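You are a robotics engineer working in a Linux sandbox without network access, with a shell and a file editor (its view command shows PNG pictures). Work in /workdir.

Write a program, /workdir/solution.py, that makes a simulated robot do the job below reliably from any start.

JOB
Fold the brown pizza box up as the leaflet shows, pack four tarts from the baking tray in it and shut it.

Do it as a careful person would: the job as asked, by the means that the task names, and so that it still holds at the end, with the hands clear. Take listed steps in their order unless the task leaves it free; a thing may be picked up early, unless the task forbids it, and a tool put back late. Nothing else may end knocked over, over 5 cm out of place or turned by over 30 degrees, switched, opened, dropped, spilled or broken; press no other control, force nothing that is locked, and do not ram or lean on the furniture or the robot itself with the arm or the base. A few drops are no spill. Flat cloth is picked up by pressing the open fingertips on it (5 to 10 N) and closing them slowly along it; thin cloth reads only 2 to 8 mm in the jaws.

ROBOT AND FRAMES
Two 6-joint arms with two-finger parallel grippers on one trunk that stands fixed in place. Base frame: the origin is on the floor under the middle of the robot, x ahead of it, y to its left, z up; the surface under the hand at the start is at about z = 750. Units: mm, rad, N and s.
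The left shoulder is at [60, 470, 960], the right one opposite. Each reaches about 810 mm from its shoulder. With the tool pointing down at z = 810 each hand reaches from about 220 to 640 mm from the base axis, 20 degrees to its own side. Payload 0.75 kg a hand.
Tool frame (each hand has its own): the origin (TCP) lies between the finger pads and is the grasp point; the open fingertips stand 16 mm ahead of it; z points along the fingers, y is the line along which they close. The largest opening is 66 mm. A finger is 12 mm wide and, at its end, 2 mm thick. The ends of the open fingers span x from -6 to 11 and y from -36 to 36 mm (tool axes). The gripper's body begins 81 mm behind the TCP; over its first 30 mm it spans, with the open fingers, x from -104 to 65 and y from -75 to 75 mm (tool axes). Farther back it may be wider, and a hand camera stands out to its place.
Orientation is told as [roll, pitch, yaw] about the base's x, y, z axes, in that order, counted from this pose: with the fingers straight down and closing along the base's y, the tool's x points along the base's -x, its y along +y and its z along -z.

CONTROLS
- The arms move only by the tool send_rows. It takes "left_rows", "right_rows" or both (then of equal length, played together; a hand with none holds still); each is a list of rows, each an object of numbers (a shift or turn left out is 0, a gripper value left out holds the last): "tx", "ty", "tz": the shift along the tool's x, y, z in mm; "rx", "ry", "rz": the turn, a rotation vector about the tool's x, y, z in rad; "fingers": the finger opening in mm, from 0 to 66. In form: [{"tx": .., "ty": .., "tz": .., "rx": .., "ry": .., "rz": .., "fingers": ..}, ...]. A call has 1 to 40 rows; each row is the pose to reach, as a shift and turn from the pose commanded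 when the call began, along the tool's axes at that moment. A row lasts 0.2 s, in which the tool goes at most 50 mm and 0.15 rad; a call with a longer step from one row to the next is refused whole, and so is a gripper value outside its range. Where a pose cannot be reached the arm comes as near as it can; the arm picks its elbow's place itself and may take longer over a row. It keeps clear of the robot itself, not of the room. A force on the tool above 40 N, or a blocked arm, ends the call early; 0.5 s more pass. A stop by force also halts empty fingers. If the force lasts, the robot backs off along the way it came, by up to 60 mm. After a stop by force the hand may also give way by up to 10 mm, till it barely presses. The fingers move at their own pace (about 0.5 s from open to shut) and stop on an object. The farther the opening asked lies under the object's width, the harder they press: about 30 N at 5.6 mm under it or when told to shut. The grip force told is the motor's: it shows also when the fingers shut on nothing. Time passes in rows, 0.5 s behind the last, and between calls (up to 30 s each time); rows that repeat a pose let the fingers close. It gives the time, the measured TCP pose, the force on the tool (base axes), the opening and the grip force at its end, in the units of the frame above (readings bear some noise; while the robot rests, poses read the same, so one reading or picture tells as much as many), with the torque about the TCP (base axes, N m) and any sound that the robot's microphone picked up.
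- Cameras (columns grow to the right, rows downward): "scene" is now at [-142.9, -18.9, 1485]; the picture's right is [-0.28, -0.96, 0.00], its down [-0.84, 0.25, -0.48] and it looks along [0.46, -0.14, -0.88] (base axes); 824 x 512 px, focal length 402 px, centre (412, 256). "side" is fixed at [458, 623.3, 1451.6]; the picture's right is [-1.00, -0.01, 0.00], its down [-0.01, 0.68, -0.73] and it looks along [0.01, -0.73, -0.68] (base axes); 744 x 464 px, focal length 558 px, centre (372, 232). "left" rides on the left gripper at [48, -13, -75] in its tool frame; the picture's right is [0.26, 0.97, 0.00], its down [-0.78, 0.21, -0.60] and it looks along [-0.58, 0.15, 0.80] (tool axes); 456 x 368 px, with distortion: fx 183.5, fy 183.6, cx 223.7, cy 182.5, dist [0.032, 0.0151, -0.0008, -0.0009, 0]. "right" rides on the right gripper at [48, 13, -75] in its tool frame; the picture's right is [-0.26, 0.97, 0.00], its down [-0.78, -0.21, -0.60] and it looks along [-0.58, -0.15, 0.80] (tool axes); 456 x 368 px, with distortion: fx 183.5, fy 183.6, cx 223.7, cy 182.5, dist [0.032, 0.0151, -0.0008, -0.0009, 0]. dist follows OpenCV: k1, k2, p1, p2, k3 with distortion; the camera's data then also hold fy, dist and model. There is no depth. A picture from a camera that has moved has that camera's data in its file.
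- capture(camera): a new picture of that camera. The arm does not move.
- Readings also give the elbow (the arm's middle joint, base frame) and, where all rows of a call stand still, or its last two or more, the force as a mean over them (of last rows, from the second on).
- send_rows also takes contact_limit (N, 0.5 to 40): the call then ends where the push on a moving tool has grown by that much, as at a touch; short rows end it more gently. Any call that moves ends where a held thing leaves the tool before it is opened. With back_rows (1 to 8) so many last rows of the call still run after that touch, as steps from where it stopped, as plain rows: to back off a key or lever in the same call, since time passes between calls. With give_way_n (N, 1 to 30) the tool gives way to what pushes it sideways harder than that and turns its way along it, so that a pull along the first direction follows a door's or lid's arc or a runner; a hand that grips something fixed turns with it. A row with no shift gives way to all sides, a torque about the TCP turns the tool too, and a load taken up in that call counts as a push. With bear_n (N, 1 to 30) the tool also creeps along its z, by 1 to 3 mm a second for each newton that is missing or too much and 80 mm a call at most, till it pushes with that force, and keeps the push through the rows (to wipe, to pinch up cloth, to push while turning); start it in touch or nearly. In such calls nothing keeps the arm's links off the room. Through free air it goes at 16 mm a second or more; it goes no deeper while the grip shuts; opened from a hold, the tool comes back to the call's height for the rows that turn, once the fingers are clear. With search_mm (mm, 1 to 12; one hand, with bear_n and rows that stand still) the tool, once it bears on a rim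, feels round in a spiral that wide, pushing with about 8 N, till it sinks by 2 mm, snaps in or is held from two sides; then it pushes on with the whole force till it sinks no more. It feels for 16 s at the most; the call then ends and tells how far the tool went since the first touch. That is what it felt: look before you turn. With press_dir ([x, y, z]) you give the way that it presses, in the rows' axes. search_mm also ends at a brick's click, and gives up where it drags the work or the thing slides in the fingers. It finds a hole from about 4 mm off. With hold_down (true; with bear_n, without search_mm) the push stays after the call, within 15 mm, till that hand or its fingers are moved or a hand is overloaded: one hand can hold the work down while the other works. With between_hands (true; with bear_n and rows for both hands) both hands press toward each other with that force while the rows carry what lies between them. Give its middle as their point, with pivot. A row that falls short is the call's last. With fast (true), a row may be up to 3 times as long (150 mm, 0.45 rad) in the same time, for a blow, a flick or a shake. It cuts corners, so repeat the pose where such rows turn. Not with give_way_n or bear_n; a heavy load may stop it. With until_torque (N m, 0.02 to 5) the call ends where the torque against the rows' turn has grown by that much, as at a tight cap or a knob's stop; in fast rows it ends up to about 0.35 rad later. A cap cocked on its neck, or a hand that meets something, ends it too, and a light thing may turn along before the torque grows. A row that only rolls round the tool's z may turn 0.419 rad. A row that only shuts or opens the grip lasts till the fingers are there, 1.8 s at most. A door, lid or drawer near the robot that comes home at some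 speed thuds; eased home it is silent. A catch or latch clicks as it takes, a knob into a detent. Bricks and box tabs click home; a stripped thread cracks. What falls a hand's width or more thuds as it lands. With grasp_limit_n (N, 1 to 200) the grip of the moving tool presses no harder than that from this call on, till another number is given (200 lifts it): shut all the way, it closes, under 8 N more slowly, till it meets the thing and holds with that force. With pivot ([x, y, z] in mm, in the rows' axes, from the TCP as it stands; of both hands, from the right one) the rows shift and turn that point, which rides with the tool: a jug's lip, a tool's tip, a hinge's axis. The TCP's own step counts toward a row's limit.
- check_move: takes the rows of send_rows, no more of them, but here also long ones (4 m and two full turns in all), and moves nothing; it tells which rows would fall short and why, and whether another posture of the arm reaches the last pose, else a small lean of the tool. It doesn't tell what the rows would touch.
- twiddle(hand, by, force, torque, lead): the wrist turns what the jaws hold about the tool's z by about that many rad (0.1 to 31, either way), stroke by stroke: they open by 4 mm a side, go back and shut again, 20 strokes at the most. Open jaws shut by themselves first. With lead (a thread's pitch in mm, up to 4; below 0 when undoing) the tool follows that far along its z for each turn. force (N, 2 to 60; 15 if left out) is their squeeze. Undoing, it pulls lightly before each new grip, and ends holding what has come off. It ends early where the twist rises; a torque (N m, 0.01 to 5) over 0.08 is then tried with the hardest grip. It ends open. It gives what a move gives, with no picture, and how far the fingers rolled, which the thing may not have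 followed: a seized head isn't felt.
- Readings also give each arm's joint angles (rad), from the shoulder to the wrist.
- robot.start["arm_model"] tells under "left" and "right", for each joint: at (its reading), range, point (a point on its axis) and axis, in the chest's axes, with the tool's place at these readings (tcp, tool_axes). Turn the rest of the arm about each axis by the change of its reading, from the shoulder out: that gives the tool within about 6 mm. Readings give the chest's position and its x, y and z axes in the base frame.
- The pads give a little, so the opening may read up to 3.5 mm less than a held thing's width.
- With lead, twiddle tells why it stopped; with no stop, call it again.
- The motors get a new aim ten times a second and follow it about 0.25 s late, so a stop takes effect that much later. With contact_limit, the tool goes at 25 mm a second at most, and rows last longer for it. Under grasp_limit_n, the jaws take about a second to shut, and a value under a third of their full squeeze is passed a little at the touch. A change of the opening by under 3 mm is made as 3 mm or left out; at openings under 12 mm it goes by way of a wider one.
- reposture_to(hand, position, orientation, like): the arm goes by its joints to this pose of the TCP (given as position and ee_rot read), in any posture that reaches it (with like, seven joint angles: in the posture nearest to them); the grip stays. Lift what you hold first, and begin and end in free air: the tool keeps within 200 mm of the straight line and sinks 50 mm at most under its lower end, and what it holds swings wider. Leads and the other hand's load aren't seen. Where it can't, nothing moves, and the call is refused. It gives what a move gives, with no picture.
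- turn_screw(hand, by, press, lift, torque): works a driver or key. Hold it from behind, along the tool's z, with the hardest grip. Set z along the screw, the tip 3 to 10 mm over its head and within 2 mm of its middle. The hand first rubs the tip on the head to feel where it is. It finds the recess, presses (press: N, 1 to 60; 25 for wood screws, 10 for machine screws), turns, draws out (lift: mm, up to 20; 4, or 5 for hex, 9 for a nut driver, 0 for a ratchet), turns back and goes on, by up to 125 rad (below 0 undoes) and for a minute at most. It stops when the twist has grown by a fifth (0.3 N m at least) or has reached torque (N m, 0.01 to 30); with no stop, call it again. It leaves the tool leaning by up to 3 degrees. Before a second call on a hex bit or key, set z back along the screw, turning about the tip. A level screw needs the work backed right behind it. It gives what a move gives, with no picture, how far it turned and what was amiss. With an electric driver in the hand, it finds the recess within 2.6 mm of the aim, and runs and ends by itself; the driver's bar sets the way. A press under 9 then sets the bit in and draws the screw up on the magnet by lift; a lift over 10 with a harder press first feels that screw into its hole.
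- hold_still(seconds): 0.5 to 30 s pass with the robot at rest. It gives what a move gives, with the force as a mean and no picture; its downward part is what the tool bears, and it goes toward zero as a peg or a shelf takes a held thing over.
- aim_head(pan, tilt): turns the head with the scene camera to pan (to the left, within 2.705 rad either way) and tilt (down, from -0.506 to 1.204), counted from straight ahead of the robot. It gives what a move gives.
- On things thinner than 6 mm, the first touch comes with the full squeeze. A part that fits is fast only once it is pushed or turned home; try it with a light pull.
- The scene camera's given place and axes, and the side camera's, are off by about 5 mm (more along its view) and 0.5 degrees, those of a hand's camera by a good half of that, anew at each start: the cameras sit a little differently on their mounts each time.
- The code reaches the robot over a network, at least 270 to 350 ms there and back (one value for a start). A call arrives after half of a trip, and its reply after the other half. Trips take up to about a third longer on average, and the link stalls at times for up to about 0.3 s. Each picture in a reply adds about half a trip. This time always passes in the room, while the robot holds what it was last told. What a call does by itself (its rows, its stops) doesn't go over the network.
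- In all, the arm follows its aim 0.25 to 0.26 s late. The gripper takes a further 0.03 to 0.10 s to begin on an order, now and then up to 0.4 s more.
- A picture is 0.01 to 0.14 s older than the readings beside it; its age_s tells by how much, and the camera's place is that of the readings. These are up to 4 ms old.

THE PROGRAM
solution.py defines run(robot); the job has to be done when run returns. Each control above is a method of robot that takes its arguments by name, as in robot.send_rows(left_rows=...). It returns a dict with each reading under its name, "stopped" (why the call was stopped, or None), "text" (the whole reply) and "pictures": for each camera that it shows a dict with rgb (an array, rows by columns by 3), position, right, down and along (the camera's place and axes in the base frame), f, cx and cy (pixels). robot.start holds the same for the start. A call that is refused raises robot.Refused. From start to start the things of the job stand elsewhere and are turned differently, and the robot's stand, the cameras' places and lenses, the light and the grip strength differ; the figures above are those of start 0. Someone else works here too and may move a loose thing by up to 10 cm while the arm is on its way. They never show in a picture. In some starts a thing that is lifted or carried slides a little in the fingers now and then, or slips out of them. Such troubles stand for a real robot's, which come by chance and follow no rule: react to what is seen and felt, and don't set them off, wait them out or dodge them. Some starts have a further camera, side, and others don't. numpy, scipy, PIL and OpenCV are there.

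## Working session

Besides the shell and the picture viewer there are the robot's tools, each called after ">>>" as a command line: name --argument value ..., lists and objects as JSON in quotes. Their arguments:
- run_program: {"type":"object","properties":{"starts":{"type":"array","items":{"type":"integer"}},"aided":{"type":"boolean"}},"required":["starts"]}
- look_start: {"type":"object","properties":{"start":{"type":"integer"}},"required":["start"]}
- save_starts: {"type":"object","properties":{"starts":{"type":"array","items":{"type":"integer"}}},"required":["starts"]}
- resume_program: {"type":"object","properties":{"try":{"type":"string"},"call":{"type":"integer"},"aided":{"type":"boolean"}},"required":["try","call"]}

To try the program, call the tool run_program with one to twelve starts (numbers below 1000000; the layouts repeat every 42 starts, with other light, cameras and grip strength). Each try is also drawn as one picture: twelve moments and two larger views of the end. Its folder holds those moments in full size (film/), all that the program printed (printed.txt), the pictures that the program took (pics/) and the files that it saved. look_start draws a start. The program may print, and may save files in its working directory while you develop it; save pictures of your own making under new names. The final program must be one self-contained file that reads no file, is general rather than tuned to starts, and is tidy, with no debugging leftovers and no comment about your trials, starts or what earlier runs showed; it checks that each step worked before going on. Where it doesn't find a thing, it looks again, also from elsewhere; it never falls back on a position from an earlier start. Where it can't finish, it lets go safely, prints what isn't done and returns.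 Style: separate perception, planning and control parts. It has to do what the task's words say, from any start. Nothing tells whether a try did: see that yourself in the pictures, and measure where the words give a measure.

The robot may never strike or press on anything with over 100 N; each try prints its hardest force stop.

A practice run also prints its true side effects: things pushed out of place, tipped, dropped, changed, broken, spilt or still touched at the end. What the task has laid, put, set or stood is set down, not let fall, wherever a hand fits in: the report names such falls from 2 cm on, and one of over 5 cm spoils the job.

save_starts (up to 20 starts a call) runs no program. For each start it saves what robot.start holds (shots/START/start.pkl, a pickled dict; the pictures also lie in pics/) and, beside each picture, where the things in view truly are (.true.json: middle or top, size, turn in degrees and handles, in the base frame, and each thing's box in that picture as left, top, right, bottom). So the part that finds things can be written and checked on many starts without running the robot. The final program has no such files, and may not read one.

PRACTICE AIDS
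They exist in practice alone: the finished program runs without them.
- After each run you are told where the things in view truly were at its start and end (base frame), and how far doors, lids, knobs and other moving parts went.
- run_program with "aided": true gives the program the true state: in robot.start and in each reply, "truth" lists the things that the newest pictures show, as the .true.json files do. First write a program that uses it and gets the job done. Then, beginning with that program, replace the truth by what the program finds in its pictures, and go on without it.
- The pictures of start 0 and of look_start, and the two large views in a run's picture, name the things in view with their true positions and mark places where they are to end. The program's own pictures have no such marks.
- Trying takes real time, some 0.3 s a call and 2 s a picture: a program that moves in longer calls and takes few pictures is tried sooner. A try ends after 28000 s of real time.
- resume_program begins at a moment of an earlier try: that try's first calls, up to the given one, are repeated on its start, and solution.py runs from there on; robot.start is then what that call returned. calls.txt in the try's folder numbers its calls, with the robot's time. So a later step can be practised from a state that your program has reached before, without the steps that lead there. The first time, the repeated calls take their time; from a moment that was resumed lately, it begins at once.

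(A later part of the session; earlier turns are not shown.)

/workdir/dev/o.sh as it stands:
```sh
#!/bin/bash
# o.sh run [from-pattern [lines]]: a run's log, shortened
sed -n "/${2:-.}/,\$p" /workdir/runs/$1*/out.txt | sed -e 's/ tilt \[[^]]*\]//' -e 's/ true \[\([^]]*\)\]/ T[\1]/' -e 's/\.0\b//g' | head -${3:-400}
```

```bash
cd /workdir && cat src/c_see.py; cat dev/dry.py dev/off.py dev/mont.py; ls runs; ls runs/032*
```

```text
# ==========================================================================
# Perception
# ==========================================================================

class View:
    """One picture with its camera."""

    def __init__(self, picture):
        self.frame = pose(square_up([picture[k] for k in ('right', 'down', 'along')]), picture['position'])
        self.focal = np.array([picture['f'], picture.get('fy', picture['f'])])
        self.centre = np.array([picture['cx'], picture['cy']]) - 0.5
        self.distortion = np.array(picture.get('dist', np.zeros(5)), float)
        self.image = cv2.GaussianBlur(np.asarray(picture['rgb'], np.float32), (0, 0), 0.6)
        self.size = np.array(self.image.shape[1::-1])
        self.blinds = []

    def project(self, points):
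        depth = np.maximum(points[..., 2], 1e-3)
        x, y = points[..., 0] / depth, points[..., 1] / depth
        k1, k2, p1, p2, k3 = self.distortion
        r2 = np.minimum(x * x + y * y, 9)
        k = 1 + r2 * (k1 + r2 * (k2 + r2 * k3))
        bent = [x * k + 2 * p1 * x * y + p2 * (r2 + 2 * x * x), y * k + p1 * (r2 + 2 * y * y) + 2 * p2 * x * y]
        return np.clip(np.stack(bent, -1) * self.focal + self.centre, -9999, 9999)

    def mask_fingers(self, mount, width):
        """Notes, for each finger, the planes through the camera that bound what it hides."""
        back = inv(mount)
        self.blinds = []
        for sign in (1, -1):
            within = apply(back, (2, sign * (width / 2 + 5), 0))
            planes = [np.cross(apply(back, start), back[:3, :3] @ way)
                      for start, way, _, _ in finger_lines(sign, width)]
            self.blinds.append(unit(np.array([plane * np.sign(plane @ within) for plane in planes])))

    def shows(self, points, margin=3):
        pixels = self.project(points)
        shown = (points[..., 2] > 20) & ((pixels > margin) & (pixels < self.size - 1 - margin)).all(-1)
        for planes in self.blinds:
            shown &= (unit(points) @ planes.T).min(-1) < -margin / self.focal[0]
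        return shown

    def sample(self, pixels, image=None):
        pixels = pixels.astype(np.float32)
        return cv2.remap(self.image if image is None else image, pixels[..., 0], pixels[..., 1], cv2.INTER_LINEAR)

    def normals(self, points, along, outward):
        """Pixels of edge points, the edges' outward normals there, and their pixels per mm."""
        pixels = self.project(points)
        run = self.project(points + along) - pixels
        normal = unit(run[:, ::-1] * (1, -1))
        normal *= np.sign(np.sum(normal * (self.project(points + outward) - pixels), 1))[:, None]
        return pixels, normal, np.linalg.norm(run, axis=1)


def warmth(colour):
    return (colour[..., 0] - colour[..., 2]) / (colour[..., 0] + colour[..., 2] + 30)


def brightness(colour):
    return colour.sum(-1)


def card_to_ground(inner, outer):
    """How clearly brown card gives way to a paler, colder ground."""
    likely = ((brightness(outer) > 0.62 * brightness(inner)) & (brightness(inner) > 40)
              & (inner[..., 2] > 0.3 * inner[..., 0]))
    return likely * (warmth(inner) - warmth(outer)) / 0.07


def dark_to_light(inner, outer):
    return (brightness(outer) - brightness(inner)) / (brightness(outer) + brightness(inner) + 30) / 0.25


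def find_edges(view, pixels, normals, reach, contrast):
    """Offsets along the normals of the clearest steps in colour, and whether each is clear enough."""
    steps = np.arange(-reach - 3, reach + 3.01, 0.5)
    profile = view.sample(pixels[:, None] + normals[:, None] * steps[None, :, None])
    smooth = cv2.blur(profile, (3, 1))
    inner, outer, steps = smooth[:, 1:-11], smooth[:, 11:-1], steps[6:-6]
    score = contrast(inner, outer) * (1 - 0.4 * (steps / reach) ** 2)
    rows, best = np.arange(len(pixels)), score.argmax(1)
    inner, outer = inner[rows, best], outer[rows, best]
    window = profile[rows[:, None], best[:, None] + np.arange(1, 12)]
    mix = np.einsum('nkc,nc->nk', window - outer[:, None], inner - outer)
    mix /= np.sum((inner - outer) ** 2, 1)[:, None] + 1e-6
    return steps[best] - 2.75 + 0.5 * np.clip(mix, 0, 1).sum(1), score[rows, best] > 1


def robust_step(jacobian, offsets, found, scale, prior, at):
    """A step that moves edges onto their offsets, the pictures' information, and what is left over."""
    step = np.zeros(len(at))
    for _ in range(6):
        weights = found / (1 + ((offsets - jacobian @ step) / scale) ** 2) ** 2 / (3 * scale ** 2)
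        information = jacobian.T @ (jacobian * weights[:, None])
        step = np.linalg.solve(information + prior, jacobian.T @ (weights * offsets) - prior @ at)
    return step, information, offsets - jacobian @ step


def finger_lines(sign, width):
    """The outline of a fingertip in the tool frame: each line's start, way, outward side and clear stretch."""
    return (((8.8, sign * (width / 2 + 1), 16), (0.163, sign * 0.567, -1), (1, 0, 0), range(2, 23, 2)),
            ((-1.3, sign * width / 2, 16), (1, 0, 0), (0, -sign, 0), range(2, 9)),
            ((-1.3, sign * width / 2, 16), (-0.35, sign * 0.095, -1), (-1, 0, 0), range(2, 23, 2)))


def find_mount(view, stated):
    """Where a hand camera sits on its tool, from the open fingertips in its picture; None if unclear."""
    rows = [(np.add(start, np.multiply(way, s)), way, outward)
            for sign in (1, -1) for start, way, outward, stretch in finger_lines(sign, OPEN) for s in stretch]
    points, along, outward = np.array(rows, float).transpose(1, 0, 2)
    back, offset = inv(stated), np.zeros(3)
    for reach in (14, 8, 4, 3):
        pixels, normals, _ = view.normals(apply(back, points - offset), along @ stated[:3, :3],
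                                          outward @ stated[:3, :3])
        offsets, found = find_edges(view, pixels, normals, reach, dark_to_light)
        jacobian = slopes(lambda x: np.sum(view.project(apply(back, points - x)) * normals, 1), offset)
        step, _, left = robust_step(jacobian, offsets, found, max(0.6, reach / 3), np.eye(3) / 25, offset)
        offset += step
    good = (found & (np.abs(left) < 0.8)).reshape(2, -1).mean(1)
    return shift(*offset) @ stated if good.min() > 0.7 else None


def tint(view):
    """Each pixel's warmth over that of the white table, and its brightness as a share of the table's."""
    blue = view.image[..., 2]
    table = np.median(view.image[blue >= np.percentile(blue, 88)], axis=0)
    return warmth(view.image) - warmth(table), brightness(view.image) / brightness(table)


def card_map(view):
    """1 where the picture shows card, -1 where it shows the table, 0 where it shows something else."""
    warm, light = tint(view)
    card = np.clip((warm - 0.1) / 0.04, -1, 1)
    return (card * np.where(card > 0, (warm < 0.33) & (light > 0.15), light > 0.5)).astype(np.float32)


def box_probes(eye, folds):
    """Points on the card (sign 1) and on the table round it (sign -1), as seen from an eye in the box frame."""
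    frames = panel_frames(folds)
    grid = np.mgrid[-170:171:17, -385:230:17].reshape(2, -1).T.astype(float)
    ring = np.array([(cos(a), sin(a), 0) for a in range(0, 360, 45)])
    on_card = np.vstack([apply(frames[name], np.insert(grid[inside(panel.outline, grid)], 2, CARD, 1))
                         for name, panel in PANELS.items()])
    ground = np.insert(grid, 2, 0, 1)

    def covered(points, radius):
        return np.array([np.isfinite(ray_hits(frames, eye, points + radius * r).min(0)) for r in ring])

    on_card = on_card[covered(on_card, 4).all(0) & ~covered(on_card, 40).all(0)]
    ground = ground[~covered(ground, 4).any(0) & covered(ground, 32).any(0)]
    return np.vstack([on_card, ground]), np.r_[np.ones(len(on_card)), -np.ones(len(ground))]


def search_box(view, camera, guess, folds, reach, reach_turn):
    """The box's frame on the table that best explains where the picture shows card, and how well (up to 1)."""
    card, back = card_map(view), inv(camera)
    best = None
    for gap, gap_turn in ((14, 7), (4, 2)):
        points, signs = box_probes(apply(inv(guess), camera[:3, 3]), folds)
        line = np.arange(-(reach // gap), reach // gap + 1) * gap
        moves = np.array([(x, y, 0) for x in line for y in line], float)
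        best = (-np.inf,)
        for angle in np.arange(-(reach_turn // gap_turn), reach_turn // gap_turn + 1) * gap_turn:
            turned = guess @ turn(z=angle)
            seen = apply(back @ turned, points) + (moves @ back[:3, :3].T)[:, None]
            shown = view.shows(seen)
            votes = (view.sample(view.project(seen), card) * shown) @ signs
            scores = votes / (shown.sum(1) + 40) - np.linalg.norm(moves, axis=1) * 2e-4 - abs(angle) * 4e-4
            if scores.max() > best[0]:
                best = scores.max(), shift(*moves[scores.argmax()]) @ turned
        guess, reach, reach_turn = best[1], 16, 8
    return guess, best[0]


Outline = namedtuple('Outline', 'panels points pixels normals')


def box_outline(view, seen_at, folds):
    """The card's edges that should stand out against the table; seen_at is the box in the camera's frame."""
    frames = panel_frames(folds)
    panels = EDGES[:, 0].astype(int)
    maps = np.array(list(frames.values()))[panels]
    flat = np.c_[EDGES[:, 1:3], np.full(len(panels), CARD / 2)]
    points = np.einsum('nij,nj->ni', maps[:, :3, :3], flat) + maps[:, :3, 3]
    along, face = np.einsum('nij,nj->ni', maps[:, :3, :2], EDGES[:, 3:5]), maps[:, :3, 2]
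    eye = inv(seen_at)[:3, 3]
    distance = np.linalg.norm(points - eye, axis=1)
    outward = unit(np.cross(along, points - eye))
    outward *= np.sign(np.sum(outward * np.cross(along, face), 1))[:, None]
    hits = ray_hits(frames, eye, points)
    hits[panels, np.arange(len(panels))] = np.inf
    good = hits.min(0) > 1 - 2.5 / distance
    skin = np.sign(np.sum(outward * face, 1)) * CARD / 2
    flat[:, 2] += skin
    points += face * skin[:, None]
    pixel = distance / view.focal[0]
    for gap in (1.5, 3.5):
        good &= np.isinf(ray_hits(frames, eye, points + outward * (gap * pixel)[:, None]).min(0))
    points = apply(seen_at, points)
    pixels, normals, scale = view.normals(points, along @ seen_at[:3, :3].T, outward @ seen_at[:3, :3].T)
    good &= view.shows(points, 4) & (scale * pixel > 0.25)
    return Outline(panels[good], flat[good], pixels[good], normals[good])


Fit = namedtuple('Fit', 'seen_at shape information matched missed')


class Shape:
    """The angles of the creases that have been bent, and their covariance."""

    def __init__(self, folds=(), doubt=np.zeros((0, 0))):
        self.folds, self.doubt = dict(folds), doubt

    def guessing(self, guess, spread=10.0):
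        folds = {**self.folds, **guess}
        doubt = np.pad(self.doubt, (0, len(folds) - len(self.folds))) + 0.5 * np.eye(len(folds))
        for number, name in enumerate(folds):
            if name in guess:
                doubt[number] = doubt[:, number] = 0
                doubt[number, number] = spread ** 2
        return Shape(folds, doubt)


def fit_box(view, seen_at, pivot, doubt, shape, reaches=(22, 14, 9, 5, 3, 3)):
    """Adjusts the box's place in the camera's frame (as a twist about the pivot, with covariance
    doubt) and its shape, till the outline lies on the picture's edges."""
    prior = np.linalg.inv(block_diag(doubt, shape.doubt))
    change = np.zeros(len(prior))

    def state(x):
        bent = {name: angle + by for (name, angle), by in zip(shape.folds.items(), x[6:])}
        return pivot @ twist(x) @ inv(pivot) @ seen_at, bent

    def across(x):
        place, bent = state(x)
        maps = (place @ np.array(list(panel_frames(bent).values())))[outline.panels]
        points = np.einsum('nij,nj->ni', maps[:, :3, :3], outline.points) + maps[:, :3, 3]
        return np.sum(view.project(points) * outline.normals, 1)

    for reach in reaches:
        outline = box_outline(view, *state(change))
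        if len(outline.panels) < 12:
            return None
        offsets, found = find_edges(view, outline.pixels, outline.normals, reach, card_to_ground)
        step, information, left = robust_step(slopes(across, change), offsets, found,
                                              max(0.8, reach / 4), prior, change)
        change = change + step
    matched = found & (np.abs(left) < 1.5)
    lit = brightness(view.sample(outline.pixels[:, None] + outline.normals[:, None] * [[[-3], [3]]]))
    hidden = lit[:, 1] < 0.65 * np.median(lit[:, 0])
    total = np.linalg.inv(information + prior)
    place, bent = state(change)
    return Fit(place, Shape(bent, total[6:, 6:]), np.linalg.inv(total[:6, :6]) - prior[:6, :6],
               int(matched.sum()), int((~matched & ~hidden).sum()))


class Calibration:
    """A Kalman filter over an arm's joint offsets (6), its tool offset (6) and the box's place (x, y, z, yaw)."""
    STRAY = np.diag(np.square([0.8, 0.8, 0.8, 0.25, 0.25, 0.25]))

    def __init__(self, chain, mount):
        self.chain, self.mount = chain, mount
        self.state = np.r_[np.zeros(14), TABLE, 0]
        self.doubt = np.diag(np.square([0.5, 1, 1.5, 2.5, 2.5, 3, 10, 10, 6, 2, 2, 2, 0, 0, 1.5, 0]))
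        home = chain.frame(chain.zero)
        self.correct(lambda x: (self.tool(chain.zero, x) - home)[:3, 3], np.eye(3) * 5.0 ** 2)

    def tool(self, joints, state=None):
        state = self.state if state is None else state
        return self.chain.frame(joints + np.radians(state[:6])) @ twist(state[6:12])

    def joints(self, tool, near):
        """The joint readings at which the tool truly is at this frame, and what they miss it by."""
        offsets = np.radians(self.state[:6])
        joints, miss = self.chain.solve(tool @ inv(twist(self.state[6:12])), near + offsets)
        return joints - offsets, miss

    def box(self, state=None):
        state = self.state if state is None else state
        return shift(*state[12:15]) @ turn(z=state[15])

    def expect_box(self, frame, spread, spread_turn):
        loose = [12, 13, 15]
        self.state[loose] = frame[0, 3], frame[1, 3], heading(frame)
        self.doubt[loose] = self.doubt[:, loose] = 0
        self.doubt[loose, loose] = np.square([spread, spread, spread_turn])

    def box_from_tool(self, joints, state=None):
        return inv(self.tool(joints, state)) @ self.box(state)

    def predict(self, joints):
        """The box in the camera's frame, and the covariance of that as a twist about the tool."""
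        now = self.box_from_tool(joints)
        jacobian = slopes(lambda x: untwist(self.box_from_tool(joints, x) @ inv(now)), self.state)
        return inv(self.mount) @ now, jacobian @ self.doubt @ jacobian.T + self.STRAY

    def update(self, joints, fit):
        seen = self.mount @ fit.seen_at
        noise = np.linalg.inv(fit.information + 1e-5 * np.eye(6)) + self.STRAY
        self.correct(lambda x: untwist(self.box_from_tool(joints, x) @ inv(seen)), noise)

    def correct(self, error, noise):
        state = self.state
        for _ in range(3):
            jacobian = slopes(error, state)
            gain = self.doubt @ jacobian.T @ np.linalg.inv(jacobian @ self.doubt @ jacobian.T + noise)
            state = self.state - gain @ (error(state) + jacobian @ (self.state - state))
        self.state = state
        self.doubt = self.doubt - gain @ jacobian @ self.doubt
        self.doubt = (self.doubt + self.doubt.T) / 2
"""Dry run of solution.py against a kinematic stand-in (no pictures) to catch slips of the pen."""
import pickle, sys, numpy as np
g = {'DRY': 1}; exec(open('/workdir/solution.py').read(), g); G = type('G', (), g)
st = pickle.load(open('/workdir/shots/%s/start.pkl' % (sys.argv[1] if len(sys.argv) > 1 else 0), 'rb'))
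import json, glob
truth = [t for f in glob.glob('/workdir/shots/%s/pics/*.true.json' % (sys.argv[1] if len(sys.argv) > 1 else 0)) for t in json.load(open(f))['things']]
class Fake:
    class Refused(Exception): pass
    def __init__(s):
        s.start = dict(st, truth=truth); s.t = 0; s.r = dict(s.start)
        s.K = {h: g['Chain'](st['arm_model'][h], np.array(st['chest position'])) for h in ('left', 'right')}
        s.q = {h: s.K[h].zero.copy() for h in s.K}; s.cmd = {h: s.K[h].tool for h in s.K}; s.w = {h: 66. for h in s.K}
        if g.get('STATE'):
            for h, d in pickle.loads(g['base64'].b64decode(g['STATE']))['arms'].items():
                s.K[h].__dict__.update(d['chain']); s.q[h] = d['aim']; s.cmd[h] = d['sent'] if d['sent'] is not None else s.K[h].tool
    def reply(s):
        r = dict(s.r, stopped=None, text='', time=s.t)
        for h in s.K:
            T = s.cmd[h]; r[h + '_position'] = T[:3, 3]; r[h + '_ee_rot'] = g['Rotation'].from_matrix((T @ g['DOWN'])[:3, :3]).as_euler('xyz')
            r[h + '_joint angles'] = np.insert(s.q[h], 2, 0); r[h + '_width'] = s.w[h]
        return r
    def go(s, h, T):
        s.cmd[h] = T; s.q[h], miss = s.K[h].solve(T, s.q[h]); lo, hi = s.K[h].limits.T
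        if miss > 1 or (s.q[h] < lo).any() or (s.q[h] > hi).any(): print('   !! out of reach', h, np.round(s.q[h], 2), miss)
    def reposture_to(s, hand, position, orientation):
        s.go(hand, g['pose'](g['Rotation'].from_euler('xyz', orientation).as_matrix() @ g['DOWN'][:3, :3], position)); s.t += 1.5; return s.reply()
    def send_rows(s, **k):
        for h in s.K:
            rows = k.get(h + '_rows'); A = s.cmd[h]; L = A
            for row in rows or []:
                T = A @ g['twist']([row['tx'], row['ty'], row['tz'], *np.degrees([row['rx'], row['ry'], row['rz']])])
                d = g['untwist'](g['inv'](L) @ T); assert np.linalg.norm(d[:3]) <= 50 and np.linalg.norm(d[3:]) <= 8.59, d
                assert 0 <= row.get('fingers', 0) <= 66, row
                s.go(h, T); L = T; s.w[h] = row.get('fingers', s.w[h]); s.t += .2
        s.t += .9; return s.reply()
    def capture(s, camera): s.t += .4; return s.reply()
    def hold_still(s, seconds): s.t += seconds; return s.reply()
    def check_move(s, **k): return s.reply()
    def aim_head(s, **k): return s.reply()
def look(s, guesses=({},), *a, **k):
    s.robot.capture(camera='right'); s.shape = s.shape.guessing(list(guesses)[-1]); return g['Fit'](0, 0, 0, 99, 0)
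g['Job'].look = look; g['CHEAT'] = False
_p = g['print']
g['print'] = lambda *a: _p(*a) if len(sys.argv) > 2 or any(k in str(a[0]) for k in ('Traceback', 'FAIL')) else None
g['Arm'].correct_push = lambda *a: False
g['Arm'].load = lambda s: (15.0, 0.0)
import os; os.chdir('/tmp'); f = Fake(); g['run'](f); print('sim time', f.t)
"""Offline tools: the program's parts with the logs of a run."""
import pickle, glob, sys, json
from PIL import Image
for _p in sorted(glob.glob('/workdir/src/*.py')): exec(compile(open(_p).read(), _p, 'exec'))
def f1(v): return '[' + ' '.join('%.1f' % x for x in np.ravel(v)) + ']'
def short(n): return ''.join(w[0] for w in n.split()) if ' ' in n else n
def load(run):
    d = glob.glob(f'/workdir/runs/{run}*')[0]
    log = pickle.load(open(d + '/log.pkl', 'rb')); st = pickle.load(open(d + '/state_end.pkl', 'rb')); chains = {}
    for h, a in st['arms'].items():
        chains[h] = Chain.__new__(Chain); chains[h].__dict__.update(a['chain'])
    return log, chains
def calib(L, chains):
    c = Calibration.__new__(Calibration); c.__dict__.update(pickle.loads(L['cal'])); c.chain = chains[L['arm']]; return c
def overlay(view, seen_at, folds, k=1.5, tag=''):
    im = cv2.resize(view.image.clip(0, 255).astype(np.uint8), None, fx=k, fy=k, interpolation=cv2.INTER_CUBIC)
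    o = box_outline(view, seen_at, folds)
    if len(o.panels):
        off, found = find_edges(view, o.pixels, o.normals, 3, card_to_ground)
        for u, f, d in zip(o.pixels, found, off): cv2.circle(im, tuple(np.int32(np.round(((u + .5) * k - .5) * 4))), 6, (0, 255, 0) if f and abs(d) < 1.5 else (255, 0, 0), -1, cv2.LINE_AA, 2)
    cv2.putText(im, tag, (3, 14), 0, .5, (255, 255, 0)); return im
def sheet(ims, cols=3):
    ims = ims + [ims[0] * 0] * (-len(ims) % cols)
    Image.fromarray(np.vstack([np.hstack(ims[i:i + cols]) for i in range(0, len(ims), cols)])).save('/workdir/v/m.png')
def show(run, ns=None, k=1.3, cols=3):
    log, chains = load(run); ims = []
    for L in log['looks']:
        if ns and L['n'] not in ns: continue
        c = calib(L, chains); nxt = [M for M in log['looks'] if M['n'] > L['n'] and M['arm'] == L['arm']]
        if nxt: c = calib(nxt[0], chains)
        v = View(L['pic']); v.mask_fingers(c.mount, 66)
        ims.append(overlay(v, inv(c.tool(L['joints']) @ c.mount) @ L['after'][0], L['after'][1], k, str(L['n'])))
    sheet(ims, cols)
def shot(s):
    st = pickle.load(open(f'/workdir/shots/{s}/start.pkl', 'rb')); th = {}
    for f in glob.glob(f'/workdir/shots/{s}/pics/*.true.json'):
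        for t in json.load(open(f))['things']:
            if t['name'] == 'tart': th.setdefault('tarts', set()).add(tuple(t['centre']))
            else: th[t['name']] = t
    b = th['brown pizza box']
    return st, th, shift(b['centre'][0], b['centre'][1], 750) @ turn(z=b['yaw'] - 180)
import sys
from PIL import Image, ImageDraw
# mont.py out cols scale file[:x0,y0,x1,y1][:r] ...
out,cols,sc=sys.argv[1],int(sys.argv[2]),float(sys.argv[3])
ims=[]
for a in sys.argv[4:]:
    p=a.split(':'); im=Image.open(p[0]).convert('RGB')
    for q in p[1:]:
        if q=='r': im=im.rotate(180)
        elif q=='g': im=im.point(lambda v:int(255*(v/255)**0.6))
        else: im=im.crop(tuple(map(int,q.split(','))))
    im=im.resize((int(im.width*sc),int(im.height*sc)),Image.LANCZOS)
    ImageDraw.Draw(im).text((3,3),p[0].split('/')[-1][:-4],fill=(255,255,0))
    ims.append(im)
w=max(i.width for i in ims); h=max(i.height for i in ims)
M=Image.new('RGB',(w*cols,h*((len(ims)+cols-1)//cols)))
for i,im in enumerate(ims): M.paste(im,(w*(i%cols),h*(i//cols)))
M.save(out)
002_start0
003_start2
004_start2
005_start2
006_start2
007_start2
008_start2
009_start2
010_start2
011_start0
011_start7
012_start0
012_start2
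013_start0
013_start2
013_start5
014_start5
015_start0
015_start2
015_start5
016_start0
016_start2
016_start5
017_start2
018_start2
019_start0
019_start5
020_start0
020_start5
021_start0
022_start0
023_start0
024_start0
025_start0
026_start0
027_start0
028_start0
029_start0
030_start0
031_start0
032_start0
calls.txt
film
film.png
log.pkl
out.txt
pics
printed.txt
solution.py
state_end.pkl
state_front.pkl
state_squeezed.pkl
state_turned.pkl
state_upright.pkl
```

View /workdir/start0/pics/000_scene.png

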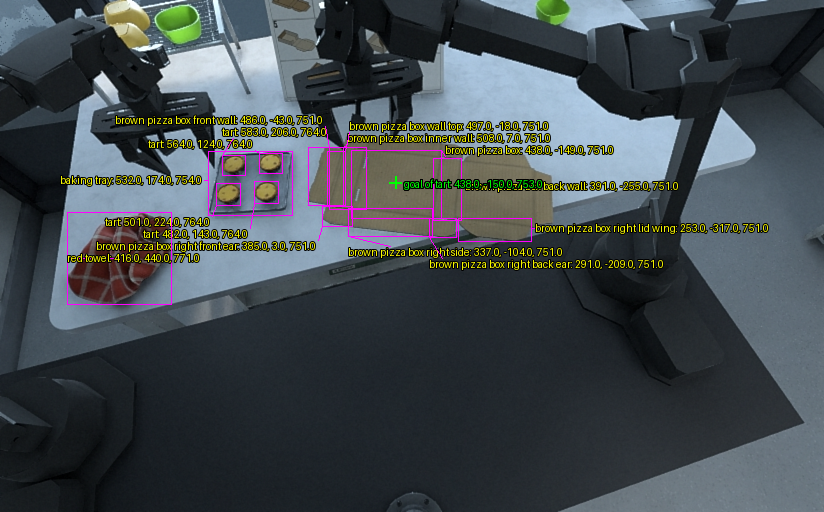

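```bash
cd /workdir && dev/o.sh 032; ls runs/032_start0/pics | tail -30; ls runs/032_start0/film; cat shots/0/pics/000_scene.true.json | head -c 3500
```

```text
357 look 131/17 box [403.4 -166.6 749.8 -0.2] T[401 -165 0] top=25(33) inner=67(59)
359 raised t759 tip [1.5 66.8 54.4] err [1.5 0.6 0.6] rot [-0 -0.2 0.5] F [-3.8 9.2 2] w 66 g 0.1
360 peek front top inner ffe nfe ns fs [401 -165 0] ffe=94 fs=79 front=87 inner=59 nfe=89 ns=80 top=30
360 raised t759 tip [1.5 66.8 54.4] err [1.5 0.6 0.6] rot [-0 -0.2 0.5] F [-3.8 9.2 2] w 66 g 0.1
361 peek front top inner ffe nfe ns fs [401 -165 0] ffe=94 fs=79 front=87 inner=59 nfe=89 ns=80 top=30
saved upright 361
362 turn t763 tip [2.2 78.3 41.6] err [2.2 -0.6 5.9] rot [-0.4 -0.2 -0] F [-1.7 3.4 9.4] w 34.8 g 4.3
363 peek front top inner ffe nfe ns fs [401 -166 0] ffe=91 fs=81 front=89 inner=83 nfe=91 ns=81 top=23
364 turn t766 tip [2.7 79.4 37.3] err [2.7 -2.6 12.4] rot [-0.9 -0.1 -0.1] F [-2.7 6.3 17.6] w 30 g 11.1
365 peek front top inner ffe nfe ns fs [401 -166 0] ffe=89 fs=82 front=89 inner=99 nfe=89 ns=82 top=22
366 turn t769 tip [2.6 82.7 33.9] err [2.6 -6.3 13.3] rot [-1.3 -1 0.2] F [4.3 -7 6.9] w 22.2 g 27.3
367 peek front top inner ffe nfe ns fs [401 -166 0] ffe=90 fs=85 front=89 inner=112 nfe=90 ns=85 top=32
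saved turned 367
369 squeezed t774 tip [2.2 84 32.8] err [2.2 -5 12.3] rot [-1.1 -1.1 -0.1] F [1 -3 0.8] w 18.6 g 23.7
370 peek front top inner ffe nfe ns fs [401 -166 0] ffe=90 fs=86 front=90 inner=120 nfe=90 ns=86 top=34
saved squeezed 370
371 free t774 tip [2.2 84 32.8] err [2.2 -5 12.3] rot [-1.1 -1.1 -0.1] F [1 -3 0.8] w 18.6 g 23.7
372 peek front top inner ffe nfe ns fs [403 -168 0] ffe=90 fs=87 front=90 inner=118 nfe=90 ns=87 top=48
373 free t774 tip [2.2 84 32.8] err [2.2 -5 12.3] rot [-1.1 -1.1 -0.1] F [1 -3 0.8] w 18.6 g 23.7
374 peek front top inner ffe nfe ns fs [405 -169 0] back=-4 ffe=90 fs=88 front=90 inner=119 nfe=90 ns=88 top=57
375 free t774 tip [2.2 84 32.8] err [2.2 -5 12.3] rot [-1.1 -1.1 -0.1] F [1 -3 0.8] w 18.6 g 23.7
376 peek front top inner ffe nfe ns fs [403 -168 0] back=-4 ffe=90 fs=88 front=90 inner=118 nfe=90 ns=88 top=61
every row is in reach
saved front 377
saved end 377
real 31 s
413_left.json
413_left.png
416_right.json
416_right.png
417_right.json
417_right.png
419_right.json
419_right.png
421_right.json
421_right.png
423_right.json
423_right.png
426_right.json
426_right.png
428_right.json
428_right.png
430_right.json
430_right.png
432_right.json
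432_right.png
00_751s.png
01_751s.png
02_751s.png
03_751s.png
04_751s.png
05_751s.png
06_785s.png
07_785s.png
08_785s.png
09_785s.png
10_785s.png
11_785s.png
{"time_s": 0.0, "things": [{"name": "brown pizza box", "centre": [438.0, -149.0, 751.0], "size": [173.0, 183.0, 3.0], "yaw": 156.0, "tilt": 0, "foot_top_z": [750.0, 753.0], "box": [351, 150, 441, 218]}, {"name": "tart", "centre": [501.0, 224.0, 764.0], "size": [51.0, 51.0, 20.0], "yaw": 87.0, "tilt": 0, "foot_top_z": [754.0, 774.0], "box": [216, 183, 240, 205]}, {"name": "brown pizza box inside", "top": [438.0, -150.0, 753.0], "size": [146.0, 146.0], "yaw": 156.0}, {"name": "tart", "centre": [564.0, 124.0, 764.0], "size": [51.0, 51.0, 20.0], "yaw": 37.0, "tilt": 0, "foot_top_z": [754.0, 774.0], "box": [259, 153, 282, 173]}, {"name": "tart", "centre": [583.0, 206.0, 764.0], "size": [51.0, 51.0, 20.0], "yaw": 137.0, "tilt": 0, "foot_top_z": [754.0, 774.0], "box": [222, 155, 245, 175]}, {"name": "tart", "centre": [482.0, 143.0, 764.0], "size": [51.0, 51.0, 20.0], "yaw": -13.0, "tilt": 0, "foot_top_z": [754.0, 774.0], "box": [254, 181, 278, 203]}, {"name": "baking tray", "centre": [532.0, 174.0, 754.0], "size": [170.0, 170.0, 9.0], "yaw": -13.0, "tilt": 0, "foot_top_z": [750.0, 759.0], "box": [208, 151, 292, 215]}, {"name": "brown pizza box right front ear", "centre": [385.0, 3.0, 751.0], "handles": [[399.0, 23.0, 751.0]], "moves": "turns", "axis": [0.91, -0.41, 0.0], "pivot": [373.0, -23.0, 751.0], "now": -0.0, "shut_open": [90.0, 0.0], "box": [322, 206, 352, 226]}, {"name": "brown pizza box right side", "centre": [337.0, -104.0, 751.0], "moves": "turns", "axis": [0.41, 0.91, 0.0], "pivot": [359.0, -114.0, 751.0], "now": 0.0, "shut_open": [90.0, 0.0], "box": [348, 208, 432, 236]}, {"name": "red towel", "centre": [416.0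, 440.0, 771.0], "corners": [[492.0, 436.0, 771.0], [369.0, 550.0, 751.0], [298.0, 442.0, 770.0], [454.0, 357.0, 751.0]], "top_z": 813.0, "own_corners": [[446.0, 491.0, 751.0], [460.0, 377.0, 751.0], [414.0, 402.0, 787.0], [389.0, 546.0, 751.0]], "lies_open": 0.27, "box": [67, 212, 171, 304]}, {"name": "brown pizza box right back ear", "centre": [291.0, -209.0, 751.0], "handles": [[286.0, -229.0, 751.0]], "moves": "turns", "axis": [-0.91, 0.41, 0.0], "pivot": [301.0, -184.0, 751.0], "now": 0.0, "shut_open": [90.0, 0.0], "box": [429, 218, 456, 237]}, {"name": "brown pizza box inner wall", "centre": [508.0, 7.0, 751.0], "handles": [[514.0, 21.0, 751.0]], "moves": "turns", "axis": [0.91, -0.41, 0.0], "pivot": [498.0, -15.0, 751.0], "now": 0.0, "shut_open": [90.0, 0.0], "box": [308, 147, 343, 205]}, {"name": "brown pizza box wall top", "centre": [497.0, -18.0, 751.0], "moves": "turns", "axis": [0.91, -0.41, 0.0], "pivot": [495.0, -21.0, 751.0], "now": -0.0, "shut_open": [90.0, 0.0], "box": [327, 151, 345, 205]}, {"name": "brown pizza box front wall", "centre": [486.0, -43.0, 751.0], "moves": "turns", "axis": [0.91, -0.41, 0.0], "pivot": [476.0, -65.0, 751.0], "now": -0.0, "shut_open": [90.0, 0.0], "box": [329, 147, 366, 209]}, {"name": "brown pizza box back wall", "centre": [391.0, -255.0, 751.0], "moves": "turns", "axis": [-0.91, 0.41, 0.0], "pivot": [401.0, -232.0, 751.0], "now": -0.0, "shut_open": [90.0, 0.0], "box": [433, 158, 461, 220]}, {"name": "brown pizza box right lid wing", "centre": [253.0, -317.0, 751.0], "handles": [[237.0, -322.0, 751.0]], "moves": "turns", "axis": [0.41, 0.91, 0.0], "pivot": [271.0, -322.0, 751.0], "now": 0.0, "shut_open": [90.0, 0.0], "box": [458, 218, 531, 241]}]}
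```

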